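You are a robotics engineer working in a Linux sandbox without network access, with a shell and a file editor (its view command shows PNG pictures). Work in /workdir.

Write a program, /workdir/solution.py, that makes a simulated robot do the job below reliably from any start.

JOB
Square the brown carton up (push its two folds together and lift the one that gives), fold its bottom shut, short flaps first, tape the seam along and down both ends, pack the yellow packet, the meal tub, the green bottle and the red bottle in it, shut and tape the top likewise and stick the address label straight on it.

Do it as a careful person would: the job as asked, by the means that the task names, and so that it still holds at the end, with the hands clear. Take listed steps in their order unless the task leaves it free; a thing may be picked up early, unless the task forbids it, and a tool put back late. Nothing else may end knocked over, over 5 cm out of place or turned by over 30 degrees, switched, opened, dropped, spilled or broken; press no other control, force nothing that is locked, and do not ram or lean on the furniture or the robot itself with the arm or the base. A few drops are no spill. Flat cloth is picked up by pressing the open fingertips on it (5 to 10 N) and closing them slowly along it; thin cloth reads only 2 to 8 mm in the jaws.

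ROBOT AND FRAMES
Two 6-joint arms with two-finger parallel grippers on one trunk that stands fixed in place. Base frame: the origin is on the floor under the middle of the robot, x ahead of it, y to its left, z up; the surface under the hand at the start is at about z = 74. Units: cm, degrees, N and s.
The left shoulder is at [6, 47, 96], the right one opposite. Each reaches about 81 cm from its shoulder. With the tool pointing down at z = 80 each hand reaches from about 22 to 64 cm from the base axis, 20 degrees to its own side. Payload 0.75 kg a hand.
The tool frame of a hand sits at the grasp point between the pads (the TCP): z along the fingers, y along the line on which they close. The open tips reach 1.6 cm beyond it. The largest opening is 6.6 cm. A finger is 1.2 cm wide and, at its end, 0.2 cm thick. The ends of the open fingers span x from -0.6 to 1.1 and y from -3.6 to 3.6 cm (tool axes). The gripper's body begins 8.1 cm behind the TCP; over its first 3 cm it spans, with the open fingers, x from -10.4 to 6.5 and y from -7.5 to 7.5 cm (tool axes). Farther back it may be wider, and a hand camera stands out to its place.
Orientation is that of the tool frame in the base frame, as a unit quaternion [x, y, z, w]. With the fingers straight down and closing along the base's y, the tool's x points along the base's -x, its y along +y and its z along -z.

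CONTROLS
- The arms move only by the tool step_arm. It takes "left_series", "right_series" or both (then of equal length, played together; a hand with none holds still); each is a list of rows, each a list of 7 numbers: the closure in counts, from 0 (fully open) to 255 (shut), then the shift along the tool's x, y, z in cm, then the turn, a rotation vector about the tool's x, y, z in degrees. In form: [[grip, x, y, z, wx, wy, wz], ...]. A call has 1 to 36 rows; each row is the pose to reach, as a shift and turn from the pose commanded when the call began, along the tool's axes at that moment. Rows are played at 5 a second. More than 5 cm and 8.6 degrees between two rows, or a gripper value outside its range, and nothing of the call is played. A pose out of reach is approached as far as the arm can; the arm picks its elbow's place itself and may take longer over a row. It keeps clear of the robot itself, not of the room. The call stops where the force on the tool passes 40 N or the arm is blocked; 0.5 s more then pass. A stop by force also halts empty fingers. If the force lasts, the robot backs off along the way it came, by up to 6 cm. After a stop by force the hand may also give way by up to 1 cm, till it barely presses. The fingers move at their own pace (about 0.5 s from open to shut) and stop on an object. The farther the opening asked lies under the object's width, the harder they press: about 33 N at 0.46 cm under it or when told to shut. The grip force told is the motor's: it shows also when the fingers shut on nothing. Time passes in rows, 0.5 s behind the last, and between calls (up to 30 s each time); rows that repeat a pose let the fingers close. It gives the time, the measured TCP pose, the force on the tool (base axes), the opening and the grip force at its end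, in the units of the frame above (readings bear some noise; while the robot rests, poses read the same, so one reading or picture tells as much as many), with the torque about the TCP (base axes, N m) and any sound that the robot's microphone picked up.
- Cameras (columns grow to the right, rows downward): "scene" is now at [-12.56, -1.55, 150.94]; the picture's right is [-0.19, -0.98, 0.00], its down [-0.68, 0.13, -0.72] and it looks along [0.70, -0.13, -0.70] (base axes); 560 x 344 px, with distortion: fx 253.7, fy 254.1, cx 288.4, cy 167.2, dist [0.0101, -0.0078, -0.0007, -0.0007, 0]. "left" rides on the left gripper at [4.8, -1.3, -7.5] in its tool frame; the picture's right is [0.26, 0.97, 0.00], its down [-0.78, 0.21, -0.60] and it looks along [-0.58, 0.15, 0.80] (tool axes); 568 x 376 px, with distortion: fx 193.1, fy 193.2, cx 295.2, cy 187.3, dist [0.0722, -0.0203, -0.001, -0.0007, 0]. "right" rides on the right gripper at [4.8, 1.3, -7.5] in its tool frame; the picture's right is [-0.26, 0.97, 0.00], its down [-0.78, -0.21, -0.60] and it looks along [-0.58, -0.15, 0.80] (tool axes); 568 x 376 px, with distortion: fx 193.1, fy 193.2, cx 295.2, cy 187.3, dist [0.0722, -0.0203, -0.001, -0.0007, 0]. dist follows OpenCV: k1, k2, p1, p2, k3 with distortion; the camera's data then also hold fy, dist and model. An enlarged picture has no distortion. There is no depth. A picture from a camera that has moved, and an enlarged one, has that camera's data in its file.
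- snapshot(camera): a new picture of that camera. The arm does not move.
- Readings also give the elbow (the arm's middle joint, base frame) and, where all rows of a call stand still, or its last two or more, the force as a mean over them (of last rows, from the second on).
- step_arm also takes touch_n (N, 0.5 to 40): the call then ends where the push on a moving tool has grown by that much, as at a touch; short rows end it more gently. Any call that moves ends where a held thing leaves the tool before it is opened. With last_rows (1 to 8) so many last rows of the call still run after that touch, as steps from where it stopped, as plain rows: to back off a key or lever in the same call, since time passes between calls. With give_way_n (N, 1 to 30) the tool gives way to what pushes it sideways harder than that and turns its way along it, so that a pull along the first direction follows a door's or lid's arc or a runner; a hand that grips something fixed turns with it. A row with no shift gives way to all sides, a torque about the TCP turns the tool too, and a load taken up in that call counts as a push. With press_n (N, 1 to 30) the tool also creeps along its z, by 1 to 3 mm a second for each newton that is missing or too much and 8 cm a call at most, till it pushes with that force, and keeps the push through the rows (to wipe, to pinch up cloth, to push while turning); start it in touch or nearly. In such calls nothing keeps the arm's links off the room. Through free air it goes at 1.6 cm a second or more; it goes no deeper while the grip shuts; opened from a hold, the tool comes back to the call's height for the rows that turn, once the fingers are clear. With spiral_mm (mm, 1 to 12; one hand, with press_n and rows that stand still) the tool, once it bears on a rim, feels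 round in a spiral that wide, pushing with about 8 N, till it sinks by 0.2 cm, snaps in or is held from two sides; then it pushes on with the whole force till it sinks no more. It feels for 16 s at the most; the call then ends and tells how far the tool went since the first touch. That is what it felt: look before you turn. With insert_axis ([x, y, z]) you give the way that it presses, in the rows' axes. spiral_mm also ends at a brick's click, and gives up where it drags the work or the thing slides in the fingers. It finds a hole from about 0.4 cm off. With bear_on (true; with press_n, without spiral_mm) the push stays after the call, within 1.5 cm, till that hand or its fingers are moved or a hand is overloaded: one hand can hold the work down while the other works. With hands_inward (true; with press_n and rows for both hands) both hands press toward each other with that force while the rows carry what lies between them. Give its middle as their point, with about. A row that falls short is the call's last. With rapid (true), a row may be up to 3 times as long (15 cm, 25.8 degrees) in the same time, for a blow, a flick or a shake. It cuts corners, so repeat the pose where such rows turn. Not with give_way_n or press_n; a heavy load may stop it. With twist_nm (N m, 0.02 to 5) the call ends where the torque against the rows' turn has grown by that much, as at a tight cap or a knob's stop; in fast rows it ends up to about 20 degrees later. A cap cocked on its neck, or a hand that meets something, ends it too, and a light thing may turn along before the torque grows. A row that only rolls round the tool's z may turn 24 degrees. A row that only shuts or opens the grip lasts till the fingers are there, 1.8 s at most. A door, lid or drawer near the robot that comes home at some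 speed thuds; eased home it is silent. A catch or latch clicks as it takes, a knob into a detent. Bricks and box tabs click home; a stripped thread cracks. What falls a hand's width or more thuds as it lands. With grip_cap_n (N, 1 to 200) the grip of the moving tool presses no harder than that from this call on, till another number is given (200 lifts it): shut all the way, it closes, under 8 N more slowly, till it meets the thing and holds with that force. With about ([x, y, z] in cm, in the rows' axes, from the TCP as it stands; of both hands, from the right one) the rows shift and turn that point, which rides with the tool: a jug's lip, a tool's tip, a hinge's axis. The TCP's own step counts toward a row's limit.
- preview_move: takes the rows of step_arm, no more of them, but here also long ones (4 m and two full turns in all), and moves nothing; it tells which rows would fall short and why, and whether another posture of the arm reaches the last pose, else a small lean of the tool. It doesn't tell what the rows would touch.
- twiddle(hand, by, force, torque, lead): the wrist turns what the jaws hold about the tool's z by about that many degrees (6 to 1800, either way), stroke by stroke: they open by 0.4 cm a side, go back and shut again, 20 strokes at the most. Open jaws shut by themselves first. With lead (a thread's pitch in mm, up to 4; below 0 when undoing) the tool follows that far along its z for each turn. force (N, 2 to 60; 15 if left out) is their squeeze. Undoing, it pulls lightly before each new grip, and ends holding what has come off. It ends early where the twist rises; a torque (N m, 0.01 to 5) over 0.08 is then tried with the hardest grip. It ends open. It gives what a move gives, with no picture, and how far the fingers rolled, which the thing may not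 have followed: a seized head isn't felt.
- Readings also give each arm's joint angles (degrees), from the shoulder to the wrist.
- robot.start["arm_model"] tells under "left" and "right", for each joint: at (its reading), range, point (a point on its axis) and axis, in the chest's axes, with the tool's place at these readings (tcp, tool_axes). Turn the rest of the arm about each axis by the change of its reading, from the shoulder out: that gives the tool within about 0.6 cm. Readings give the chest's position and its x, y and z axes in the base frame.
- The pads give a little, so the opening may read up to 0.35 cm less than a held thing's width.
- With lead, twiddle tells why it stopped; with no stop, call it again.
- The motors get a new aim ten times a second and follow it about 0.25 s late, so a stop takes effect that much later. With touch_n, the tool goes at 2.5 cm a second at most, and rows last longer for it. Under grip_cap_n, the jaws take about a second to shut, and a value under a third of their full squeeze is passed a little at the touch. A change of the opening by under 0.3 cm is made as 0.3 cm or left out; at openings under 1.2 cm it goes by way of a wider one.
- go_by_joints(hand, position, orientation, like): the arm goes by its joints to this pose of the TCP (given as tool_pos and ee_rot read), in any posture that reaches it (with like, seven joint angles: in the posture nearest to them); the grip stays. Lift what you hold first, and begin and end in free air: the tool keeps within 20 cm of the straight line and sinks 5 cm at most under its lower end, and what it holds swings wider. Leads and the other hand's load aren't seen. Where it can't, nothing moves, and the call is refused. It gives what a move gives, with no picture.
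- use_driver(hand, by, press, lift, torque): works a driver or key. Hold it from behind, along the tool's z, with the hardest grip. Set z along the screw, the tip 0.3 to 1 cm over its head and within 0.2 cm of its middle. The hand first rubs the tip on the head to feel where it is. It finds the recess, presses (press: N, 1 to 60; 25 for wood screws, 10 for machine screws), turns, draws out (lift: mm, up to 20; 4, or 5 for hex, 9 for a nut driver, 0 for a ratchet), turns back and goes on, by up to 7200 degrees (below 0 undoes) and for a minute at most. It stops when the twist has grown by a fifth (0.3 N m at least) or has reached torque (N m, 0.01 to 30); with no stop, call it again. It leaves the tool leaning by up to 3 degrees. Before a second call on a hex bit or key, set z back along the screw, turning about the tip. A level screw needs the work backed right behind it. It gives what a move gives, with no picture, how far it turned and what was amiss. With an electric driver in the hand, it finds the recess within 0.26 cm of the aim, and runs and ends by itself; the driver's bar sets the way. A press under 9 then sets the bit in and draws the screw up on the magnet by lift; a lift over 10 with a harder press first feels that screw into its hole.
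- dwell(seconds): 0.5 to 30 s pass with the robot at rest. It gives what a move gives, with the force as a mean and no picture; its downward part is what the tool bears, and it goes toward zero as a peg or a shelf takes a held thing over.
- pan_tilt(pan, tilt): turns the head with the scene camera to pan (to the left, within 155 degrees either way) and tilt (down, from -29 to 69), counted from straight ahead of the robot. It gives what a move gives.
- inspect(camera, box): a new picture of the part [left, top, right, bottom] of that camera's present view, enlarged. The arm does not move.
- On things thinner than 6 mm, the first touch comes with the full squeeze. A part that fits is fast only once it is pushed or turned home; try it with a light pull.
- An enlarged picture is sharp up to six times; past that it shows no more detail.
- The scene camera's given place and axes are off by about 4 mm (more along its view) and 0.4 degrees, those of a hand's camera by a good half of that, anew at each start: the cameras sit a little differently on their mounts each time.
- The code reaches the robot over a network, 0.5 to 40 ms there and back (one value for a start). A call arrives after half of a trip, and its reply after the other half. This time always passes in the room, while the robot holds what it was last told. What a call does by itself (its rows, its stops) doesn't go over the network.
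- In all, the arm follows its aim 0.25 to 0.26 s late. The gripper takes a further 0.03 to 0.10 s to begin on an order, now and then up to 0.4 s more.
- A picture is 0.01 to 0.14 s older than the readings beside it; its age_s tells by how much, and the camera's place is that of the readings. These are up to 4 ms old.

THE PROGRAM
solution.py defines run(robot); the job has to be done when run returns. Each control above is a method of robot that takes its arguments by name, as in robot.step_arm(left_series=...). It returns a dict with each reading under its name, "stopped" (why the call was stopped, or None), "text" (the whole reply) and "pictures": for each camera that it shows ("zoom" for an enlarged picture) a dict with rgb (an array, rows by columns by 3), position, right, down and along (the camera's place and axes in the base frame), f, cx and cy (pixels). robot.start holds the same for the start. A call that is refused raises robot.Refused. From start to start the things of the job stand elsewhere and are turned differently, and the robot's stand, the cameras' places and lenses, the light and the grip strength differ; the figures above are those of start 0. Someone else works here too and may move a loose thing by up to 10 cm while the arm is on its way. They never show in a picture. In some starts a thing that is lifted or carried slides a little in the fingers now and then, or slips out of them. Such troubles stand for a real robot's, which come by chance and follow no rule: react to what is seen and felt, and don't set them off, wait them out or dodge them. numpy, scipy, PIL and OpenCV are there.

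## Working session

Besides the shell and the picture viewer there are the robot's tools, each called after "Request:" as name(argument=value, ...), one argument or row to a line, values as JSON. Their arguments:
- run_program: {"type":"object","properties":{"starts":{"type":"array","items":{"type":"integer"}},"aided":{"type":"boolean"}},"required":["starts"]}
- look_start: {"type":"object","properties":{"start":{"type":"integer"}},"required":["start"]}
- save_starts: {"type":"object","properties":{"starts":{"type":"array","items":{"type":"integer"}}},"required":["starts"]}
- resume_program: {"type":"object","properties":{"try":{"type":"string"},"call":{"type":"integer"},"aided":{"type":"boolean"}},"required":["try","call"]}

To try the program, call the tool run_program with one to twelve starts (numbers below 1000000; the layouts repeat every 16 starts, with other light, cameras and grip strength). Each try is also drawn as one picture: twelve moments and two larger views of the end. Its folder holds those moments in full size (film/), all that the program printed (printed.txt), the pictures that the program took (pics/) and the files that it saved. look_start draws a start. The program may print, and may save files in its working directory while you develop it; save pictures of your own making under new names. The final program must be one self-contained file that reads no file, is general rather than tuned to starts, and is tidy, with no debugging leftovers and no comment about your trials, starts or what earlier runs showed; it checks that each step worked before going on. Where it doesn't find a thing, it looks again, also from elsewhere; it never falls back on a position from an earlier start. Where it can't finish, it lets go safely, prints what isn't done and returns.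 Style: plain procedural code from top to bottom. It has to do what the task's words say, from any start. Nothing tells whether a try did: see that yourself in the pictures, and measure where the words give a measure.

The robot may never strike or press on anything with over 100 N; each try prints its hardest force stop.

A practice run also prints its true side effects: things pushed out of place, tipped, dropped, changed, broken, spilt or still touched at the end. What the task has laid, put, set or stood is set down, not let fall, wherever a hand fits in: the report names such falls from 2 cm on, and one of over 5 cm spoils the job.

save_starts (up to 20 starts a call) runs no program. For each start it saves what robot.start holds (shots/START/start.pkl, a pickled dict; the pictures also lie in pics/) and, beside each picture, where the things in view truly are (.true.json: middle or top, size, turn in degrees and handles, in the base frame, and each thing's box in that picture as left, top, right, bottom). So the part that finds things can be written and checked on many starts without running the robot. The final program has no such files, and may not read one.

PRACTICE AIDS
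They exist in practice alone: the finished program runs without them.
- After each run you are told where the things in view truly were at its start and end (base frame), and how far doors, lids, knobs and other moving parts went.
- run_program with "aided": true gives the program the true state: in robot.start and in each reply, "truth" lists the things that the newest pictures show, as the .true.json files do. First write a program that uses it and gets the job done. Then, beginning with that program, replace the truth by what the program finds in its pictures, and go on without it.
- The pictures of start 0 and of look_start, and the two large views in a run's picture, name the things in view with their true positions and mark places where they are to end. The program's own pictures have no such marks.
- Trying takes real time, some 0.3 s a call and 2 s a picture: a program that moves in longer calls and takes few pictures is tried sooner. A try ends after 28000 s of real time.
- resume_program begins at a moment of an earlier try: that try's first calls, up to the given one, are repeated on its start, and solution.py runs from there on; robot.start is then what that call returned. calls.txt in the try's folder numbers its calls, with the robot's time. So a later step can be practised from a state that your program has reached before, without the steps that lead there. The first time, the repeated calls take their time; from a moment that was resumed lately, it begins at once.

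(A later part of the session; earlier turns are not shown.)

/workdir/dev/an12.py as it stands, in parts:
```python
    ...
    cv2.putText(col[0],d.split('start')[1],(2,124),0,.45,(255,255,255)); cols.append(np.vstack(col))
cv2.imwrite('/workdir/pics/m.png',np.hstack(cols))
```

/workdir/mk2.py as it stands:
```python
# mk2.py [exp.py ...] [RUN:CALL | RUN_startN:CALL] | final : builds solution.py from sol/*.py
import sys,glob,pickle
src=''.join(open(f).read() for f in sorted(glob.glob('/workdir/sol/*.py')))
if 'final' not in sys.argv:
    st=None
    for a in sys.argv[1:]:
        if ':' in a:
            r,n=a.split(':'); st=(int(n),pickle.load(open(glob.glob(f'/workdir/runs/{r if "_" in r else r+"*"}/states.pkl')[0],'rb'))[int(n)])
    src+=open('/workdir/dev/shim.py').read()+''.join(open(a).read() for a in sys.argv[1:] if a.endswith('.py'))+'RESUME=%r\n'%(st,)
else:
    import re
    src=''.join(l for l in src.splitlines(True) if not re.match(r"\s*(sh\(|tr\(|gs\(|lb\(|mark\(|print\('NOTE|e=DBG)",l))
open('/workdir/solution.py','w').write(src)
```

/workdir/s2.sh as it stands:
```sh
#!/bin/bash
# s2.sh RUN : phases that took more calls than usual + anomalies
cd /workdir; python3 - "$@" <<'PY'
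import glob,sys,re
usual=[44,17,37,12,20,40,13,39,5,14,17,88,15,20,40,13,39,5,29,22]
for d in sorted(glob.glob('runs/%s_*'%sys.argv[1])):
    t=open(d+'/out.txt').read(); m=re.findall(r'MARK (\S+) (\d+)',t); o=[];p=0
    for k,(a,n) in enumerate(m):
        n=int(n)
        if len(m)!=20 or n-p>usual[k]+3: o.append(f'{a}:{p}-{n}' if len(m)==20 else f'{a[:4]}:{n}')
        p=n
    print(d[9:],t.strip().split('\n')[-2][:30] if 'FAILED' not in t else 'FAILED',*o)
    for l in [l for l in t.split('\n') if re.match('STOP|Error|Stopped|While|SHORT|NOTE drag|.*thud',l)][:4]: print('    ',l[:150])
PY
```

Request:
run_program(
  starts=[200,201,202,203,204,205,206,207,208,209],
)

```text
start 200: the program ran to its end; ended at 936 s after 518 calls; force stops 0; side effects: none; picture: runs/087_start200/film.png
truly, at the start (base frame, cm): brown carton middle [49.9, -4.7, 74.2], turned -89.0 degrees; yellow packet middle [50.8, 28.8, 75.7], turned 99.0 degrees; brown carton inside top [45.2, -4.8, 81.8], turned -89.0 degrees; meal tub middle [46.0, 15.4, 76.2], turned -106.0 degrees; green bottle middle [37.8, 11.9, 78.2], turned -68.0 degrees; red bottle middle [43.2, 23.8, 78.2], turned -65.0 degrees; address label middle [60.9, 20.3, 81.5], turned -107.0 degrees; brown carton front bottom flap middle [40.8, -4.8, 74.2], turned to 0.0 degrees (shut 90.0, open 0.0); brown carton left bottom flap middle [41.2, -1.3, 74.8], turned to 0.0 degrees (shut 90.0, open 0.0); brown carton back bottom flap middle [41.0, -19.8, 75.1], turned to 0.0 degrees (shut 90.0, open 0.0); brown carton left wall middle [49.9, -1.2, 74.8], turned to 2.0 degrees (shut 90.0, open 0.0); brown carton back wall middle [50.1, -19.7, 75.1], turned to 178.0 degrees (shut 90.0, open 0.0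); brown carton left top flap middle [58.6, -1.1, 74.8], turned to 0.0 degrees (shut 90.0, open 0.0); brown carton front top flap middle [59.1, -4.6, 74.2], turned to 0.0 degrees (shut 90.0, open 0.0); brown carton back top flap middle [59.3, -19.6, 75.1], turned to 0.0 degrees (shut 90.0, open 0.0); label feeder middle [63.4, 19.5, 77.7], turned -107.0 degrees
truly, at the end (base frame, cm): brown carton middle [43.0, 0.3, 79.5], turned -4.0 degrees; address label middle [42.4, -4.0, 85.0], turned -94.0 degrees; red tape gun middle [59.0, -43.0, 76.9], turned 1.0 degrees
truly, parts that move: brown carton front bottom flap turns from 90 (shut) to 0 (open) degrees: 0 at the start, 0 to 90.3 on the way, 90 at the end; brown carton left bottom flap turns from 90 (shut) to 0 (open) degrees: 0 at the start, 0 to 91 on the way, 89.7 at the end; brown carton back bottom flap turns from 90 (shut) to 0 (open) degrees: 0 at the start, -0.1 to 90.3 on the way, 90 at the end; brown carton left wall turns from 90 (shut) to 0 (open) degrees: 2 at the start, 2 to 135 on the way, 89 at the end; brown carton back wall turns from 90 (shut) to 0 (open) degrees: 178 at the start, 45 to 178 on the way, 91 at the end; brown carton left top flap turns from 90 (shut) to 0 (open) degrees: 0 at the start, -0.8 to 99.7 on the way, 89.9 at the end; brown carton front top flap turns from 90 (shut) to 0 (open) degrees: 0 at the start, -1.9 to 90.3 on the way, 90.2 at the end; brown carton back top flap turns from 90 (shut) to 0 (open) degrees: 0 at the start, -40.7 to 90.3 on the way, 90.1 at the end
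The carton is packed, taped and labelled.

start 201: the program ran to its end; ended at 933 s after 514 calls; force stops 0; side effects: none; picture: runs/087_start201/film.png
truly, at the start (base frame, cm): brown carton middle [42.5, -6.6, 74.2], turned -91.0 degrees; yellow packet middle [49.4, 27.8, 75.7], turned 152.0 degrees; brown carton inside top [37.8, -6.5, 81.8], turned -91.0 degrees; meal tub middle [37.8, 10.5, 76.2], turned 93.0 degrees; green bottle middle [32.1, 19.9, 78.2], turned -101.0 degrees; red bottle middle [33.6, 29.4, 78.2], turned -154.0 degrees; address label middle [46.9, 15.2, 81.5], turned -85.0 degrees; label feeder middle [49.5, 15.5, 77.7], turned -85.0 degrees; brown carton left bottom flap middle [33.9, -2.9, 74.8], turned to 0.0 degrees (shut 90.0, open 0.0); brown carton front bottom flap middle [33.4, -6.4, 74.2], turned to 0.0 degrees (shut 90.0, open 0.0); brown carton left wall middle [42.6, -3.1, 74.8], turned to 2.0 degrees (shut 90.0, open 0.0); brown carton back bottom flap middle [33.0, -21.4, 75.1], turned to 0.0 degrees (shut 90.0, open 0.0); brown carton back wall middle [42.2, -21.6, 75.1], turned to 178.0 degrees (shut 90.0, open 0.0); brown carton left top flap middle [51.4, -3.3, 74.8], turned to 0.0 degrees (shut 90.0, open 0.0); brown carton front top flap middle [51.7, -6.8, 74.2], turned to 0.0 degrees (shut 90.0, open 0.0); brown carton back top flap middle [51.3, -21.8, 75.1], turned to 0.0 degrees (shut 90.0, open 0.0)
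truly, at the end (base frame, cm): brown carton middle [44.3, -0.4, 79.5], turned -4.0 degrees; address label middle [44.4, -4.5, 85.0], turned -93.0 degrees; red tape gun middle [54.1, -42.5, 76.9], turned 36.0 degrees
truly, parts that move: brown carton left bottom flap turns from 90 (shut) to 0 (open) degrees: 0 at the start, 0 to 90 on the way, 89.7 at the end; brown carton front bottom flap turns from 90 (shut) to 0 (open) degrees: 0 at the start, -0.8 to 90.3 on the way, 90 at the end; brown carton left wall turns from 90 (shut) to 0 (open) degrees: 2 at the start, 2 to 135 on the way, 89.1 at the end; brown carton back bottom flap turns from 90 (shut) to 0 (open) degrees: 0 at the start, -1.5 to 90.3 on the way, 90 at the end; brown carton back wall turns from 90 (shut) to 0 (open) degrees: 178 at the start, 45 to 178 on the way, 90.9 at the end; brown carton left top flap turns from 90 (shut) to 0 (open) degrees: 0 at the start, -1.5 to 97 on the way, 89.9 at the end; brown carton front top flap turns from 90 (shut) to 0 (open) degrees: 0 at the start, -0.4 to 90.3 on the way, 90.2 at the end; brown carton back top flap turns from 90 (shut) to 0 (open) degrees: 0 at the start, -40.3 to 90.3 on the way, 90 at the end
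The carton is packed, taped and labelled.

start 202: the program ran to its end; ended at 940 s after 523 calls; force stops 1, the hardest at 40 N; side effects: none; picture: runs/087_start202/film.png
truly, at the start (base frame, cm): yellow packet middle [47.2, 32.0, 75.7], turned 40.0 degrees; brown carton inside top [45.3, -4.0, 81.8], turned -90.0 degrees; meal tub middle [33.6, 28.9, 76.2], turned -23.0 degrees; green bottle middle [43.5, 13.2, 78.2], turned -60.0 degrees; red bottle middle [36.0, 18.2, 78.2], turned -111.0 degrees; address label middle [61.0, 17.0, 81.5], turned -90.0 degrees; brown carton front bottom flap middle [40.9, -4.0, 74.2], turned to 0.0 degrees (shut 90.0, open 0.0); brown carton left bottom flap middle [41.3, -0.5, 74.8], turned to 0.0 degrees (shut 90.0, open 0.0); brown carton back bottom flap middle [40.9, -19.0, 75.1], turned to 0.0 degrees (shut 90.0, open 0.0); brown carton left wall middle [50.0, -0.5, 74.8], turned to 2.0 degrees (shut 90.0, open 0.0); brown carton back wall middle [50.0, -19.0, 75.1], turned to 178.0 degrees (shut 90.0, open 0.0); label feeder middle [63.6, 17.0, 77.7], turned -90.0 degrees
truly, at the end (base frame, cm): brown carton middle [43.2, 1.0, 79.5], turned -10.0 degrees; brown carton inside top [41.9, -6.5, 74.8], turned -10.0 degrees; address label middle [42.5, -3.0, 85.0], turned -100.0 degrees; red tape gun middle [51.3, -42.4, 76.9], turned 9.0 degrees
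truly, parts that move: brown carton front bottom flap turns from 90 (shut) to 0 (open) degrees: 0 at the start, 0 to 90.3 on the way, 90 at the end; brown carton left bottom flap turns from 90 (shut) to 0 (open) degrees: 0 at the start, 0 to 90.1 on the way, 89.7 at the end; brown carton back bottom flap turns from 90 (shut) to 0 (open) degrees: 0 at the start, -0.1 to 90.4 on the way, 90 at the end; brown carton left wall turns from 90 (shut) to 0 (open) degrees: 2 at the start, 2 to 135 on the way, 89 at the end; brown carton back wall turns from 90 (shut) to 0 (open) degrees: 178 at the start, 45 to 178 on the way, 91 at the end; brown carton right bottom flap turns from 90 (shut) to 0 (open) degrees: -0 at the start, -0.1 to 94.2 on the way, 89.7 at the end; brown carton left top flap turns from 90 (shut) to 0 (open) degrees: 0 at the start, -1 to 99 on the way, 89.9 at the end; brown carton front top flap turns from 90 (shut) to 0 (open) degrees: 0 at the start, -2.3 to 90.3 on the way, 90.2 at the end
The carton is packed, taped and labelled.

start 203: the program ran to its end; ended at 926 s after 508 calls; force stops 0; side effects: none; picture: runs/087_start203/film.png
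truly, at the start (base frame, cm): yellow packet middle [46.5, 26.9, 75.7], turned 21.0 degrees; brown carton inside top [46.4, -4.7, 81.8], turned -90.0 degrees; meal tub middle [58.1, 27.5, 76.2], turned -96.0 degrees; green bottle middle [39.0, 17.2, 78.2], turned -126.0 degrees; red bottle middle [37.7, 28.5, 78.2], turned -130.0 degrees; address label middle [61.0, 17.0, 81.5], turned -90.0 degrees; brown carton left bottom flap middle [42.4, -1.2, 74.8], turned to 0.0 degrees (shut 90.0, open 0.0); brown carton front bottom flap middle [42.0, -4.7, 74.2], turned to 0.0 degrees (shut 90.0, open 0.0); brown carton back bottom flap middle [41.9, -19.7, 75.1], turned to 0.0 degrees (shut 90.0, open 0.0); brown carton left wall middle [51.1, -1.2, 74.8], turned to 2.0 degrees (shut 90.0, open 0.0); brown carton back wall middle [51.1, -19.7, 75.1], turned to 178.0 degrees (shut 90.0, open 0.0); brown carton left top flap middle [59.9, -1.2, 74.8], turned to 0.0 degrees (shut 90.0, open 0.0); brown carton front top flap middle [60.2, -4.8, 74.2], turned to 0.0 degrees (shut 90.0, open 0.0); brown carton back top flap middle [60.2, -19.8, 75.1], turned to 0.0 degrees (shut 90.0, open 0.0); label feeder middle [63.6, 17.0, 77.7], turned -90.0 degrees
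truly, at the end (base frame, cm): brown carton middle [42.8, 0.9, 79.5], turned -6.0 degrees; address label middle [42.4, -3.7, 85.0], turned -96.0 degrees; red tape gun middle [51.7, -42.5, 76.9], turned 8.0 degrees
truly, parts that move: brown carton left bottom flap turns from 90 (shut) to 0 (open) degrees: 0 at the start, 0 to 90.9 on the way, 89.7 at the end; brown carton front bottom flap turns from 90 (shut) to 0 (open) degrees: 0 at the start, 0 to 90.3 on the way, 90 at the end; brown carton back bottom flap turns from 90 (shut) to 0 (open) degrees: 0 at the start, -0.6 to 90.4 on the way, 90 at the end; brown carton left wall turns from 90 (shut) to 0 (open) degrees: 2 at the start, 2 to 135 on the way, 89 at the end; brown carton back wall turns from 90 (shut) to 0 (open) degrees: 178 at the start, 45 to 178 on the way, 91 at the end; brown carton left top flap turns from 90 (shut) to 0 (open) degrees: 0 at the start, -1.7 to 97.3 on the way, 89.9 at the end; brown carton front top flap turns from 90 (shut) to 0 (open) degrees: 0 at the start, -1.4 to 90.3 on the way, 90.2 at the end; brown carton back top flap turns from 90 (shut) to 0 (open) degrees: 0 at the start, -39.9 to 90.3 on the way, 90.1 at the end
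The carton is packed, taped and labelled.

start 204: the program ran to its end; ended at 441 s after 269 calls; force stops 0; side effects: none; picture: runs/087_start204/film.png
truly, at the start (base frame, cm): brown carton middle [45.0, -4.0, 74.2], turned -90.0 degrees; yellow packet middle [41.3, 27.4, 75.7], turned -143.0 degrees; brown carton inside top [40.3, -4.0, 81.8], turned -90.0 degrees; meal tub middle [46.5, 11.5, 76.2], turned 140.0 degrees; green bottle middle [33.4, 18.3, 78.2], turned -108.0 degrees; red bottle middle [32.8, 25.7, 78.2], turned -63.0 degrees; address label middle [56.0, 17.0, 81.5], turned -90.0 degrees; brown carton back bottom flap middle [35.9, -19.0, 75.1], turned to 0.0 degrees (shut 90.0, open 0.0); brown carton front bottom flap middle [35.9, -4.0, 74.2], turned to 0.0 degrees (shut 90.0, open 0.0); brown carton left bottom flap middle [36.3, -0.5, 74.8], turned to 0.0 degrees (shut 90.0, open 0.0); brown carton back wall middle [45.0, -19.0, 75.1], turned to 178.0 degrees (shut 90.0, open 0.0); brown carton left wall middle [45.0, -0.5, 74.8], turned to 2.0 degrees (shut 90.0, open 0.0); brown carton back top flap middle [54.1, -19.0, 75.1], turned to 0.0 degrees (shut 90.0, open 0.0); brown carton front top flap middle [54.1, -4.0, 74.2], turned to 0.0 degrees (shut 90.0, open 0.0); brown carton left top flap middle [53.7, -0.5, 74.8], turned to 0.0 degrees (shut 90.0, open 0.0); red tape gun middle [46.4, -42.1, 76.9], turned 10.0 degrees
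truly, at the end (base frame, cm): brown carton middle [44.2, -1.2, 86.9], turned 174.0 degrees; yellow packet middle [41.3, 27.4, 75.7], turned -143.0 degrees; brown carton inside top [43.4, -8.8, 91.6], turned 174.0 degrees; meal tub middle [46.5, 11.5, 76.2], turned 140.0 degrees; green bottle middle [33.4, 18.3, 78.2], turned -108.0 degrees; red bottle middle [32.8, 25.7, 78.2], turned -63.0 degrees; address label middle [56.0, 17.0, 81.5], turned -90.0 degrees; red tape gun middle [46.1, -42.3, 76.9], turned 10.0 degrees; brown carton back wall middle [42.1, -16.4, 86.9], turned to 92.3 degrees (shut 90.0, open 0.0); brown carton back bottom flap middle [42.4, -13.4, 94.5], turned to 52.7 degrees (shut 90.0, open 0.0)
truly, parts that move: brown carton back bottom flap turns from 90 (shut) to 0 (open) degrees: 0 at the start, 0 to 90.3 on the way, 52.7 at the end; brown carton front bottom flap turns from 90 (shut) to 0 (open) degrees: 0 at the start, 0 to 89.8 on the way, 52.3 at the end; brown carton left bottom flap turns from 90 (shut) to 0 (open) degrees: 0 at the start, 0 to 90.1 on the way, 88.7 at the end; brown carton back wall turns from 90 (shut) to 0 (open) degrees: 178 at the start, 45 to 178 on the way, 92.3 at the end; brown carton left wall turns from 90 (shut) to 0 (open) degrees: 2 at the start, 2 to 135 on the way, 87.7 at the end; brown carton back top flap turns from 90 (shut) to 0 (open) degrees: 0 at the start, 0 to 4.4 on the way, 1.3 at the end; brown carton front top flap turns from 90 (shut) to 0 (open) degrees: 0 at the start, -3.3 to 2.2 on the way, 0.2 at the end; brown carton left top flap turns from 90 (shut) to 0 (open) degrees: 0 at the start, 0 to 0 on the way, -0 at the end
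Stopped: the tape gun could not be gripped. Not done: shutting and taping the bottom, turning the carton over, packing, shutting and taping the top, sticking the label on, putting the tape gun back.

start 205: the program ran to its end; ended at 929 s after 509 calls; force stops 0; side effects: none; picture: runs/087_start205/film.png
truly, at the start (base frame, cm): yellow packet middle [64.5, 26.9, 75.7], turned 161.0 degrees; brown carton inside top [38.0, -6.3, 81.8], turned -82.0 degrees; meal tub middle [37.5, 11.3, 76.2], turned 160.0 degrees; green bottle middle [39.0, 22.1, 78.2], turned 0.0 degrees; red bottle middle [39.4, 29.5, 78.2], turned -41.0 degrees; address label middle [51.6, 14.9, 81.5], turned -91.0 degrees; brown carton left bottom flap middle [33.5, -3.4, 74.8], turned to 0.0 degrees (shut 90.0, open 0.0); brown carton front bottom flap middle [33.6, -6.9, 74.2], turned to 0.0 degrees (shut 90.0, open 0.0); brown carton left wall middle [42.1, -2.1, 74.8], turned to 2.0 degrees (shut 90.0, open 0.0); brown carton back bottom flap middle [35.8, -21.8, 75.1], turned to 0.0 degrees (shut 90.0, open 0.0); brown carton back wall middle [44.8, -20.4, 75.1], turned to 178.0 degrees (shut 90.0, open 0.0); brown carton left top flap middle [50.8, -0.9, 74.8], turned to 0.0 degrees (shut 90.0, open 0.0); brown carton front top flap middle [51.7, -4.3, 74.2], turned to 0.0 degrees (shut 90.0, open 0.0); brown carton back top flap middle [53.8, -19.1, 75.1], turned to 0.0 degrees (shut 90.0, open 0.0); label feeder middle [54.2, 14.8, 77.7], turned -91.0 degrees; red tape gun middle [49.5, -39.8, 76.9], turned 19.0 degrees
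truly, at the end (base frame, cm): brown carton middle [43.9, -0.4, 79.5], turned -5.0 degrees; address label middle [43.4, -4.5, 85.0], turned -94.0 degrees; red tape gun middle [49.6, -40.2, 76.9], turned 19.0 degrees
truly, parts that move: brown carton left bottom flap turns from 90 (shut) to 0 (open) degrees: 0 at the start, 0 to 90 on the way, 89.7 at the end; brown carton front bottom flap turns from 90 (shut) to 0 (open) degrees: 0 at the start, 0 to 90.3 on the way, 90 at the end; brown carton left wall turns from 90 (shut) to 0 (open) degrees: 2 at the start, 2 to 135 on the way, 88.9 at the end; brown carton back bottom flap turns from 90 (shut) to 0 (open) degrees: 0 at the start, 0 to 90.4 on the way, 90 at the end; brown carton back wall turns from 90 (shut) to 0 (open) degrees: 178 at the start, 45 to 178 on the way, 91.1 at the end; brown carton left top flap turns from 90 (shut) to 0 (open) degrees: 0 at the start, -0.6 to 97.8 on the way, 89.8 at the end; brown carton front top flap turns from 90 (shut) to 0 (open) degrees: 0 at the start, -0.6 to 90.3 on the way, 90.2 at the end; brown carton back top flap turns from 90 (shut) to 0 (open) degrees: 0 at the start, -39.9 to 90.3 on the way, 90 at the end
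The carton is packed, taped and labelled.

start 206: the program ran to its end; ended at 953 s after 525 calls; force stops 0; side effects: none; picture: runs/087_start206/film.png
truly, at the start (base frame, cm): yellow packet middle [51.1, 12.9, 75.7], turned -40.0 degrees; brown carton inside top [45.3, -4.0, 81.8], turned -90.0 degrees; meal tub middle [34.1, 16.1, 76.2], turned -94.0 degrees; green bottle middle [50.1, 21.9, 78.2], turned 104.0 degrees; red bottle middle [42.2, 32.7, 78.2], turned -29.0 degrees; address label middle [61.0, 17.0, 81.5], turned -90.0 degrees; brown carton front bottom flap middle [40.9, -4.0, 74.2], turned to 0.0 degrees (shut 90.0, open 0.0); brown carton left bottom flap middle [41.3, -0.5, 74.8], turned to 0.0 degrees (shut 90.0, open 0.0); brown carton back bottom flap middle [40.9, -19.0, 75.1], turned to 0.0 degrees (shut 90.0, open 0.0); brown carton left wall middle [50.0, -0.5, 74.8], turned to 2.0 degrees (shut 90.0, open 0.0); brown carton back wall middle [50.0, -19.0, 75.1], turned to 178.0 degrees (shut 90.0, open 0.0); brown carton left top flap middle [58.7, -0.5, 74.8], turned to 0.0 degrees (shut 90.0, open 0.0); brown carton front top flap middle [59.1, -4.0, 74.2], turned to 0.0 degrees (shut 90.0, open 0.0); brown carton back top flap middle [59.1, -19.0, 75.1], turned to 0.0 degrees (shut 90.0, open 0.0); label feeder middle [63.6, 17.0, 77.7], turned -90.0 degrees; red tape gun middle [51.4, -42.1, 76.9], turned 10.0 degrees
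truly, at the end (base frame, cm): brown carton middle [43.8, 0.4, 79.5], turned -5.0 degrees; address label middle [43.4, -4.0, 85.0], turned -95.0 degrees; red tape gun middle [51.4, -42.6, 76.9], turned 11.0 degrees
truly, parts that move: brown carton front bottom flap turns from 90 (shut) to 0 (open) degrees: 0 at the start, 0 to 90 on the way, 90 at the end; brown carton left bottom flap turns from 90 (shut) to 0 (open) degrees: 0 at the start, 0 to 90 on the way, 89.7 at the end; brown carton back bottom flap turns from 90 (shut) to 0 (open) degrees: 0 at the start, 0 to 90.3 on the way, 90 at the end; brown carton left wall turns from 90 (shut) to 0 (open) degrees: 2 at the start, 2 to 135 on the way, 88.8 at the end; brown carton back wall turns from 90 (shut) to 0 (open) degrees: 178 at the start, 45 to 178 on the way, 91.2 at the end; brown carton left top flap turns from 90 (shut) to 0 (open) degrees: 0 at the start, -0.1 to 98.3 on the way, 89.9 at the end; brown carton front top flap turns from 90 (shut) to 0 (open) degrees: 0 at the start, -1.8 to 90.3 on the way, 90.2 at the end; brown carton back top flap turns from 90 (shut) to 0 (open) degrees: 0 at the start, -40.6 to 90.3 on the way, 90 at the end
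The carton is packed, taped and labelled.

start 207: the program ran to its end; ended at 947 s after 519 calls; force stops 0; side effects: none; picture: runs/087_start207/film.png
truly, at the start (base frame, cm): yellow packet middle [38.3, 28.9, 75.7], turned -51.0 degrees; brown carton inside top [46.1, -6.1, 81.8], turned -84.0 degrees; meal tub middle [46.3, 12.1, 76.2], turned -60.0 degrees; green bottle middle [36.9, 11.6, 78.2], turned -28.0 degrees; red bottle middle [49.8, 22.6, 78.2], turned 156.0 degrees; address label middle [60.2, 23.0, 81.5], turned -87.0 degrees; brown carton left bottom flap middle [41.8, -3.0, 74.8], turned to 0.0 degrees (shut 90.0, open 0.0); brown carton front bottom flap middle [41.7, -6.6, 74.2], turned to 0.0 degrees (shut 90.0, open 0.0); brown carton back bottom flap middle [43.2, -21.5, 75.1], turned to 0.0 degrees (shut 90.0, open 0.0); brown carton left wall middle [50.5, -2.2, 74.8], turned to 2.0 degrees (shut 90.0, open 0.0); brown carton back wall middle [52.3, -20.6, 75.1], turned to 178.0 degrees (shut 90.0, open 0.0); brown carton left top flap middle [59.2, -1.3, 74.8], turned to 0.0 degrees (shut 90.0, open 0.0); brown carton front top flap middle [59.9, -4.7, 74.2], turned to 0.0 degrees (shut 90.0, open 0.0); brown carton back top flap middle [61.4, -19.6, 75.1], turned to 0.0 degrees (shut 90.0, open 0.0); label feeder middle [62.8, 23.2, 77.7], turned -87.0 degrees
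truly, at the end (base frame, cm): brown carton middle [44.6, 0.3, 79.5], turned -10.0 degrees; brown carton inside top [43.3, -7.3, 74.8], turned -10.0 degrees; address label middle [44.0, -3.7, 85.0], turned -100.0 degrees; red tape gun middle [56.4, -44.6, 76.9], turned -5.0 degrees
truly, parts that move: brown carton left bottom flap turns from 90 (shut) to 0 (open) degrees: 0 at the start, 0 to 90.3 on the way, 89.7 at the end; brown carton front bottom flap turns from 90 (shut) to 0 (open) degrees: 0 at the start, 0 to 90.2 on the way, 89.9 at the end; brown carton back bottom flap turns from 90 (shut) to 0 (open) degrees: 0 at the start, 0 to 90.4 on the way, 90 at the end; brown carton left wall turns from 90 (shut) to 0 (open) degrees: 2 at the start, 2 to 135 on the way, 89 at the end; brown carton back wall turns from 90 (shut) to 0 (open) degrees: 178 at the start, 45 to 178 on the way, 91 at the end; brown carton left top flap turns from 90 (shut) to 0 (open) degrees: 0 at the start, -0.8 to 97.2 on the way, 89.9 at the end; brown carton front top flap turns from 90 (shut) to 0 (open) degrees: 0 at the start, -1.1 to 90.3 on the way, 90.2 at the end; brown carton back top flap turns from 90 (shut) to 0 (open) degrees: 0 at the start, -40 to 90.3 on the way, 90.1 at the end
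The carton is packed, taped and labelled.

start 208: the program ran to its end; ended at 1058 s after 612 calls; force stops 0; side effects: none; picture: runs/087_start208/film.png
truly, at the start (base frame, cm): yellow packet middle [48.5, 30.7, 75.7], turned -106.0 degrees; brown carton inside top [42.3, -5.0, 81.8], turned -105.0 degrees; meal tub middle [40.2, 18.0, 76.2], turned 96.0 degrees; green bottle middle [47.9, 21.9, 78.2], turned -126.0 degrees; red bottle middle [52.5, 12.1, 78.2], turned -118.0 degrees; address label middle [62.0, 21.0, 81.5], turned -93.0 degrees; brown carton front bottom flap middle [38.1, -3.8, 74.2], turned to 0.0 degrees (shut 90.0, open 0.0); brown carton left bottom flap middle [39.4, -0.5, 74.8], turned to 0.0 degrees (shut 90.0, open 0.0); brown carton back bottom flap middle [34.1, -18.2, 75.1], turned to 0.0 degrees (shut 90.0, open 0.0); brown carton left wall middle [47.8, -2.8, 74.8], turned to 2.0 degrees (shut 90.0, open 0.0); brown carton back wall middle [42.9, -20.7, 75.1], turned to 178.0 degrees (shut 90.0, open 0.0); brown carton left top flap middle [56.2, -5.1, 74.8], turned to 0.0 degrees (shut 90.0, open 0.0); brown carton front top flap middle [55.7, -8.6, 74.2], turned to 0.0 degrees (shut 90.0, open 0.0); brown carton back top flap middle [51.7, -23.1, 75.1], turned to 0.0 degrees (shut 90.0, open 0.0); label feeder middle [64.5, 20.8, 77.7], turned -93.0 degrees
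truly, at the end (base frame, cm): brown carton middle [43.8, 0.4, 79.5], turned -4.0 degrees; address label middle [43.6, -3.9, 85.0], turned -94.0 degrees; red tape gun middle [51.1, -46.4, 76.9], turned -10.0 degrees
truly, parts that move: brown carton front bottom flap turns from 90 (shut) to 0 (open) degrees: 0 at the start, 0 to 90.3 on the way, 90 at the end; brown carton left bottom flap turns from 90 (shut) to 0 (open) degrees: 0 at the start, 0 to 90 on the way, 89.7 at the end; brown carton back bottom flap turns from 90 (shut) to 0 (open) degrees: 0 at the start, -0.2 to 90.4 on the way, 90 at the end; brown carton left wall turns from 90 (shut) to 0 (open) degrees: 2 at the start, 2 to 135 on the way, 89 at the end; brown carton back wall turns from 90 (shut) to 0 (open) degrees: 178 at the start, 45 to 178 on the way, 91 at the end; brown carton left top flap turns from 90 (shut) to 0 (open) degrees: 0 at the start, -0.2 to 98.5 on the way, 89.9 at the end; brown carton front top flap turns from 90 (shut) to 0 (open) degrees: 0 at the start, -0.7 to 90.3 on the way, 90.2 at the end; brown carton back top flap turns from 90 (shut) to 0 (open) degrees: 0 at the start, -40.9 to 90.3 on the way, 90 at the end
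The carton is packed, taped and labelled.

start 209: the program ran to its end; ended at 472 s after 285 calls; force stops 7, the hardest at 50 N; side effects: none; picture: runs/087_start209/film.png
truly, at the start (base frame, cm): brown carton middle [47.8, -8.0, 74.2], turned -87.0 degrees; yellow packet middle [52.6, 28.3, 75.7], turned -81.0 degrees; brown carton inside top [43.1, -8.2, 81.8], turned -87.0 degrees; meal tub middle [41.1, 14.1, 76.2], turned 123.0 degrees; green bottle middle [49.2, 15.5, 78.2], turned 88.0 degrees; red bottle middle [35.2, 24.2, 78.2], turned 130.0 degrees; address label middle [62.9, 14.4, 81.5], turned -88.0 degrees; brown carton left bottom flap middle [38.9, -4.8, 74.8], turned to 0.0 degrees (shut 90.0, open 0.0); brown carton front bottom flap middle [38.7, -8.4, 74.2], turned to 0.0 degrees (shut 90.0, open 0.0); brown carton left wall middle [47.7, -4.5, 74.8], turned to 2.0 degrees (shut 90.0, open 0.0); brown carton back bottom flap middle [39.4, -23.3, 75.1], turned to 0.0 degrees (shut 90.0, open 0.0); brown carton back wall middle [48.5, -22.9, 75.1], turned to 178.0 degrees (shut 90.0, open 0.0); brown carton left top flap middle [56.4, -4.1, 74.8], turned to 0.0 degrees (shut 90.0, open 0.0); brown carton front top flap middle [56.9, -7.6, 74.2], turned to 0.0 degrees (shut 90.0, open 0.0); brown carton back top flap middle [57.6, -22.5, 75.1], turned to 0.0 degrees (shut 90.0, open 0.0); label feeder middle [65.5, 14.5, 77.7], turned -88.0 degrees
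truly, at the end (base frame, cm): yellow packet middle [52.6, 28.3, 75.7], turned -81.0 degrees; brown carton inside top [42.2, -10.6, 91.6], turned 174.0 degrees; meal tub middle [41.1, 14.1, 76.2], turned 123.0 degrees; green bottle middle [49.2, 15.5, 78.2], turned 88.0 degrees; red bottle middle [35.2, 24.2, 78.2], turned 130.0 degrees; address label middle [62.9, 14.4, 81.5], turned -88.0 degrees; brown carton back wall middle [40.9, -18.2, 86.9], turned to 91.7 degrees (shut 90.0, open 0.0); brown carton back bottom flap middle [41.3, -15.2, 94.5], turned to 52.5 degrees (shut 90.0, open 0.0); red tape gun middle [59.7, -69.2, 78.9], turned -22.0 degrees
truly, parts that move: brown carton left bottom flap turns from 90 (shut) to 0 (open) degrees: 0 at the start, 0 to 90 on the way, 88.4 at the end; brown carton front bottom flap turns from 90 (shut) to 0 (open) degrees: 0 at the start, 0 to 89.8 on the way, 52 at the end; brown carton left wall turns from 90 (shut) to 0 (open) degrees: 2 at the start, 2 to 135 on the way, 88.3 at the end; brown carton back bottom flap turns from 90 (shut) to 0 (open) degrees: 0 at the start, 0 to 90.4 on the way, 52.5 at the end; brown carton back wall turns from 90 (shut) to 0 (open) degrees: 178 at the start, 45 to 178 on the way, 91.7 at the end; brown carton left top flap turns from 90 (shut) to 0 (open) degrees: 0 at the start, 0 to 0 on the way, -0 at the end; brown carton front top flap turns from 90 (shut) to 0 (open) degrees: 0 at the start, -0.3 to 4 on the way, 0.1 at the end; brown carton back top flap turns from 90 (shut) to 0 (open) degrees: 0 at the start, -0.1 to 2.2 on the way, 0.4 at the end
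Stopped: the tape did not stick. Not done: shutting and taping the bottom, turning the carton over, packing, shutting and taping the top, sticking the label on, putting the tape gun back.
While letting go: the tape gun was not found.
```

```bash
cd /workdir && python3 mk2.py; for s in 204 209 208; do awk '$1>160 && $1<290{printf "%s", ($1%10==0? " "$1:"") ($4=="step_arm"?".":($4=="inspect"?"z":"s"))}' runs/087_start$s/calls.txt; echo; done; ls runs/087_start204/pics | wc -l;  ls runs/087_start204/pics | tail -3
```

```text
.......zs 170z.s.s..... 180.sz.s.s... 190....sz.s.s 200.......sz. 210s.s......s 220z.s.s..... 230........sz 240sz.s.s.... 250..sz.s.s.. 260........sz
.......zs 170z.s.s..... 180.z.z.z.z.. 190z.z.z..z.z 200.z........ 210.........s 220zsz.s.s... 230....sz.s.s 240.......szs 250sszss.s..s 260z.s.s..... 270..szssszss 280ssszss
......zsz 170.s.s...... 180.sz.s.s... 190....sz.s.s 200......sz.s 210.s.....z.z 220.z.z..z... 230z.z...z.z. 240.......... 250....zz.s.. 260.......... 270...z...... 280z.........
150
300_scene.png
301_zoom.json
301_zoom.png
```

Request:
run_program(
  starts=[204,208,209],
  aided=true,
)

```text
start 204: the program ran to its end; ended at 930 s after 509 calls; force stops 0; side effects: none; picture: runs/088_start204/film.png
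truly, at the start (base frame, cm): brown carton middle [45.0, -4.0, 74.2], turned -90.0 degrees; yellow packet middle [41.3, 27.4, 75.7], turned -143.0 degrees; brown carton inside top [40.3, -4.0, 81.8], turned -90.0 degrees; meal tub middle [46.5, 11.5, 76.2], turned 140.0 degrees; green bottle middle [33.4, 18.3, 78.2], turned -108.0 degrees; red bottle middle [32.8, 25.7, 78.2], turned -63.0 degrees; address label middle [56.0, 17.0, 81.5], turned -90.0 degrees; brown carton back bottom flap middle [35.9, -19.0, 75.1], turned to 0.0 degrees (shut 90.0, open 0.0); brown carton front bottom flap middle [35.9, -4.0, 74.2], turned to 0.0 degrees (shut 90.0, open 0.0); brown carton left bottom flap middle [36.3, -0.5, 74.8], turned to 0.0 degrees (shut 90.0, open 0.0); brown carton back wall middle [45.0, -19.0, 75.1], turned to 178.0 degrees (shut 90.0, open 0.0); brown carton left wall middle [45.0, -0.5, 74.8], turned to 2.0 degrees (shut 90.0, open 0.0); brown carton back top flap middle [54.1, -19.0, 75.1], turned to 0.0 degrees (shut 90.0, open 0.0); brown carton front top flap middle [54.1, -4.0, 74.2], turned to 0.0 degrees (shut 90.0, open 0.0); brown carton left top flap middle [53.7, -0.5, 74.8], turned to 0.0 degrees (shut 90.0, open 0.0); red tape gun middle [46.4, -42.1, 76.9], turned 10.0 degrees
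truly, at the end (base frame, cm): brown carton middle [43.8, -0.7, 79.5], turned -4.0 degrees; address label middle [43.6, -5.0, 85.0], turned -94.0 degrees; red tape gun middle [46.0, -42.4, 76.9], turned 10.0 degrees
truly, parts that move: brown carton back bottom flap turns from 90 (shut) to 0 (open) degrees: 0 at the start, 0 to 90.3 on the way, 90 at the end; brown carton front bottom flap turns from 90 (shut) to 0 (open) degrees: 0 at the start, 0 to 90.3 on the way, 90 at the end; brown carton left bottom flap turns from 90 (shut) to 0 (open) degrees: 0 at the start, 0 to 90 on the way, 89.7 at the end; brown carton back wall turns from 90 (shut) to 0 (open) degrees: 178 at the start, 45 to 178 on the way, 91.1 at the end; brown carton left wall turns from 90 (shut) to 0 (open) degrees: 2 at the start, 2 to 135 on the way, 88.9 at the end; brown carton back top flap turns from 90 (shut) to 0 (open) degrees: 0 at the start, -40.4 to 90.3 on the way, 90.1 at the end; brown carton front top flap turns from 90 (shut) to 0 (open) degrees: 0 at the start, -1 to 90.3 on the way, 90.2 at the end; brown carton left top flap turns from 90 (shut) to 0 (open) degrees: 0 at the start, -1.5 to 97.1 on the way, 89.9 at the end

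start 208: the program ran to its end; ended at 1045 s after 572 calls; force stops 1, the hardest at 40 N; side effects: none; picture: runs/088_start208/film.png
truly, at the start (base frame, cm): yellow packet middle [48.5, 30.7, 75.7], turned -106.0 degrees; brown carton inside top [42.3, -5.0, 81.8], turned -105.0 degrees; meal tub middle [40.2, 18.0, 76.2], turned 96.0 degrees; green bottle middle [47.9, 21.9, 78.2], turned -126.0 degrees; red bottle middle [52.5, 12.1, 78.2], turned -118.0 degrees; address label middle [62.0, 21.0, 81.5], turned -93.0 degrees; brown carton front bottom flap middle [38.1, -3.8, 74.2], turned to 0.0 degrees (shut 90.0, open 0.0); brown carton left bottom flap middle [39.4, -0.5, 74.8], turned to 0.0 degrees (shut 90.0, open 0.0); brown carton back bottom flap middle [34.1, -18.2, 75.1], turned to 0.0 degrees (shut 90.0, open 0.0); brown carton left wall middle [47.8, -2.8, 74.8], turned to 2.0 degrees (shut 90.0, open 0.0); brown carton back wall middle [42.9, -20.7, 75.1], turned to 178.0 degrees (shut 90.0, open 0.0); brown carton left top flap middle [56.2, -5.1, 74.8], turned to 0.0 degrees (shut 90.0, open 0.0); brown carton front top flap middle [55.7, -8.6, 74.2], turned to 0.0 degrees (shut 90.0, open 0.0); brown carton back top flap middle [51.7, -23.1, 75.1], turned to 0.0 degrees (shut 90.0, open 0.0); label feeder middle [64.5, 20.8, 77.7], turned -93.0 degrees
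truly, at the end (base frame, cm): brown carton middle [43.2, -0.2, 79.5], turned -3.0 degrees; address label middle [42.9, -4.6, 85.1], turned -94.0 degrees; red tape gun middle [52.6, -44.3, 76.9], turned -19.0 degrees
truly, parts that move: brown carton front bottom flap turns from 90 (shut) to 0 (open) degrees: 0 at the start, 0 to 90.3 on the way, 90 at the end; brown carton left bottom flap turns from 90 (shut) to 0 (open) degrees: 0 at the start, 0 to 94.5 on the way, 89.7 at the end; brown carton back bottom flap turns from 90 (shut) to 0 (open) degrees: 0 at the start, 0 to 90.3 on the way, 90 at the end; brown carton left wall turns from 90 (shut) to 0 (open) degrees: 2 at the start, 2 to 135 on the way, 88.9 at the end; brown carton back wall turns from 90 (shut) to 0 (open) degrees: 178 at the start, 45 to 178 on the way, 91.1 at the end; brown carton left top flap turns from 90 (shut) to 0 (open) degrees: 0 at the start, -0.2 to 101.1 on the way, 89.9 at the end; brown carton front top flap turns from 90 (shut) to 0 (open) degrees: 0 at the start, -0.8 to 90.3 on the way, 90.2 at the end; brown carton back top flap turns from 90 (shut) to 0 (open) degrees: 0 at the start, -41.6 to 90.3 on the way, 90 at the end

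start 209: the program ran to its end; ended at 943 s after 518 calls; force stops 0; side effects: none; picture: runs/088_start209/film.png
truly, at the start (base frame, cm): brown carton middle [47.8, -8.0, 74.2], turned -87.0 degrees; yellow packet middle [52.6, 28.3, 75.7], turned -81.0 degrees; brown carton inside top [43.1, -8.2, 81.8], turned -87.0 degrees; meal tub middle [41.1, 14.1, 76.2], turned 123.0 degrees; green bottle middle [49.2, 15.5, 78.2], turned 88.0 degrees; red bottle middle [35.2, 24.2, 78.2], turned 130.0 degrees; address label middle [62.9, 14.4, 81.5], turned -88.0 degrees; brown carton left bottom flap middle [38.9, -4.8, 74.8], turned to 0.0 degrees (shut 90.0, open 0.0); brown carton front bottom flap middle [38.7, -8.4, 74.2], turned to 0.0 degrees (shut 90.0, open 0.0); brown carton left wall middle [47.7, -4.5, 74.8], turned to 2.0 degrees (shut 90.0, open 0.0); brown carton back bottom flap middle [39.4, -23.3, 75.1], turned to 0.0 degrees (shut 90.0, open 0.0); brown carton back wall middle [48.5, -22.9, 75.1], turned to 178.0 degrees (shut 90.0, open 0.0); brown carton left top flap middle [56.4, -4.1, 74.8], turned to 0.0 degrees (shut 90.0, open 0.0); brown carton front top flap middle [56.9, -7.6, 74.2], turned to 0.0 degrees (shut 90.0, open 0.0); brown carton back top flap middle [57.6, -22.5, 75.1], turned to 0.0 degrees (shut 90.0, open 0.0); label feeder middle [65.5, 14.5, 77.7], turned -88.0 degrees
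truly, at the end (base frame, cm): brown carton middle [44.1, -0.8, 79.5], turned -6.0 degrees; address label middle [43.9, -5.0, 85.0], turned -96.0 degrees; red tape gun middle [57.2, -43.0, 76.9], turned 28.0 degrees
truly, parts that move: brown carton left bottom flap turns from 90 (shut) to 0 (open) degrees: 0 at the start, 0 to 90 on the way, 89.7 at the end; brown carton front bottom flap turns from 90 (shut) to 0 (open) degrees: 0 at the start, 0 to 90.1 on the way, 90 at the end; brown carton left wall turns from 90 (shut) to 0 (open) degrees: 2 at the start, 2 to 135 on the way, 88.9 at the end; brown carton back bottom flap turns from 90 (shut) to 0 (open) degrees: 0 at the start, -0.1 to 90.3 on the way, 90 at the end; brown carton back wall turns from 90 (shut) to 0 (open) degrees: 178 at the start, 45 to 178 on the way, 91.1 at the end; brown carton left top flap turns from 90 (shut) to 0 (open) degrees: 0 at the start, -0.8 to 99.2 on the way, 89.9 at the end; brown carton front top flap turns from 90 (shut) to 0 (open) degrees: 0 at the start, -2.8 to 90.3 on the way, 90.2 at the end; brown carton back top flap turns from 90 (shut) to 0 (open) degrees: 0 at the start, -40.7 to 90.4 on the way, 90 at the end
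```

```bash
cd /workdir && ./s2.sh 088; ls runs/087_start204/pics/*.png | xargs -n1 basename | tail -36 | tr -d '\n' | sed 's/\.png/ /g'; echo; ls runs/087_start209/pics/*.png | xargs -n1 basename | tail -52 | tr -d '\n' | sed 's/\.png/ /g'; echo; sed -n '168,182p' runs/087_start204/calls.txt | tr '\n' ';'; echo;  sed -n '168,220p' runs/087_start209/calls.txt | sed 's/step_arm//; s/ s / /' | tr '\n' ';'
```

```text
start204 The carton is packed, taped an
start208 The carton is packed, taped an slide_gun:44-73 square:73-129 packed:285-378 gun:452-478
     STOP 511 ['seal:1279', 'lay_gun:1117', 'release_gun:1058', 'grip:278', 'send_rows:222'] row 1 (right hand): the force on the tool passed its limit at 
start209 The carton is packed, taped an
166_zoom 180_zoom 185_zoom 199_zoom 200_scene 201_zoom 203_right 205_right 212_scene 213_zoom 215_right 217_right 225_scene 226_zoom 228_right 230_right 238_scene 239_zoom 241_right 243_right 250_scene 251_zoom 253_right 255_right 270_scene 271_zoom 272_scene 273_zoom 275_right 277_right 284_scene 285_zoom 287_right 289_right 300_scene 301_zoom 
145_zoom 156_zoom 162_zoom 166_zoom 180_zoom 185_zoom 199_zoom 200_scene 201_zoom 203_right 205_right 213_zoom 215_zoom 217_zoom 219_zoom 222_zoom 224_zoom 226_zoom 230_zoom 232_zoom 234_zoom 253_scene 254_zoom 255_scene 256_zoom 258_right 260_right 268_scene 269_zoom 271_right 273_right 281_scene 282_zoom 284_scene 285_scene 286_zoom 288_scene 290_right 293_scene 294_zoom 296_right 298_right 306_scene 307_zoom 309_scene 310_scene 311_zoom 313_scene 315_scene 316_scene 317_zoom 319_scene 
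168 324.0 s inspect;169 324.4 s snapshot;170 325.1 s inspect;171 327.8 s step_arm;172 327.8 s snapshot;173 329.4 s step_arm;174 329.4 s snapshot;175 330.2 s step_arm;176 331.7 s step_arm;177 333.0 s step_arm;178 334.5 s step_arm;179 336.6 s step_arm;180 338.4 s step_arm;181 338.4 s snapshot;182 339.1 s inspect;
168 326.1 inspect;169 326.4 snapshot;170 327.2 inspect;171 329.9 ;172 329.9 snapshot;173 331.5 ;174 331.5 snapshot;175 332.2 ;176 333.7 ;177 334.4 ;178 335.9 ;179 342.1 ;180 347.6 ;181 347.6 inspect;182 349.8 ;183 349.8 inspect;184 350.7 ;185 350.7 inspect;186 352.8 ;187 352.8 inspect;188 355.8 ;189 357.1 ;190 357.1 inspect;191 358.0 ;192 358.0 inspect;193 360.7 ;194 360.7 inspect;195 364.7 ;196 366.0 ;197 366.0 inspect;198 367.3 ;199 367.3 inspect;200 369.6 ;201 369.6 inspect;202 372.5 ;203 374.4 ;204 380.7 ;205 382.2 ;206 388.3 ;207 389.3 ;208 390.0 ;209 391.5 ;210 392.8 ;211 394.5 ;212 396.2 ;213 397.6 ;214 399.5 ;215 400.4 ;216 404.1 ;217 405.0 ;218 405.7 ;219 405.7 snapshot;220 406.4 inspect;
```

```bash
cd /workdir && cat > p.sh <<'EOF'
#!/bin/bash
# p.sh scale cols RUN_start:pic,pic ... -> pics/m.png
cd /workdir; python3 - "$@" <<'PY'
import sys,glob,cv2,numpy as np
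s=float(sys.argv[1]); c=int(sys.argv[2]); ims=[]
for a in sys.argv[3:]:
    r,ns=a.split(':')
    for n in ns.split(','):
        im=cv2.resize(cv2.imread(glob.glob(f'runs/{r}/pics/{int(n):03d}_*.png')[0]),(int(560*s),int(350*s)),interpolation=cv2.INTER_AREA); cv2.putText(im,n,(3,14),0,.5,(255,255,255)); ims.append(im)
ims+=[0*ims[0]]*(-len(ims)%c)
cv2.imwrite('pics/m.png',np.vstack([np.hstack(ims[k:k+c]) for k in range(0,len(ims),c)]))
PY
EOF
chmod +x p.sh; ./p.sh .65 4 087_start204:201,205,213,255 087_start209:201,205,213,215,217,219,224,234
```

```text
(no output)
```

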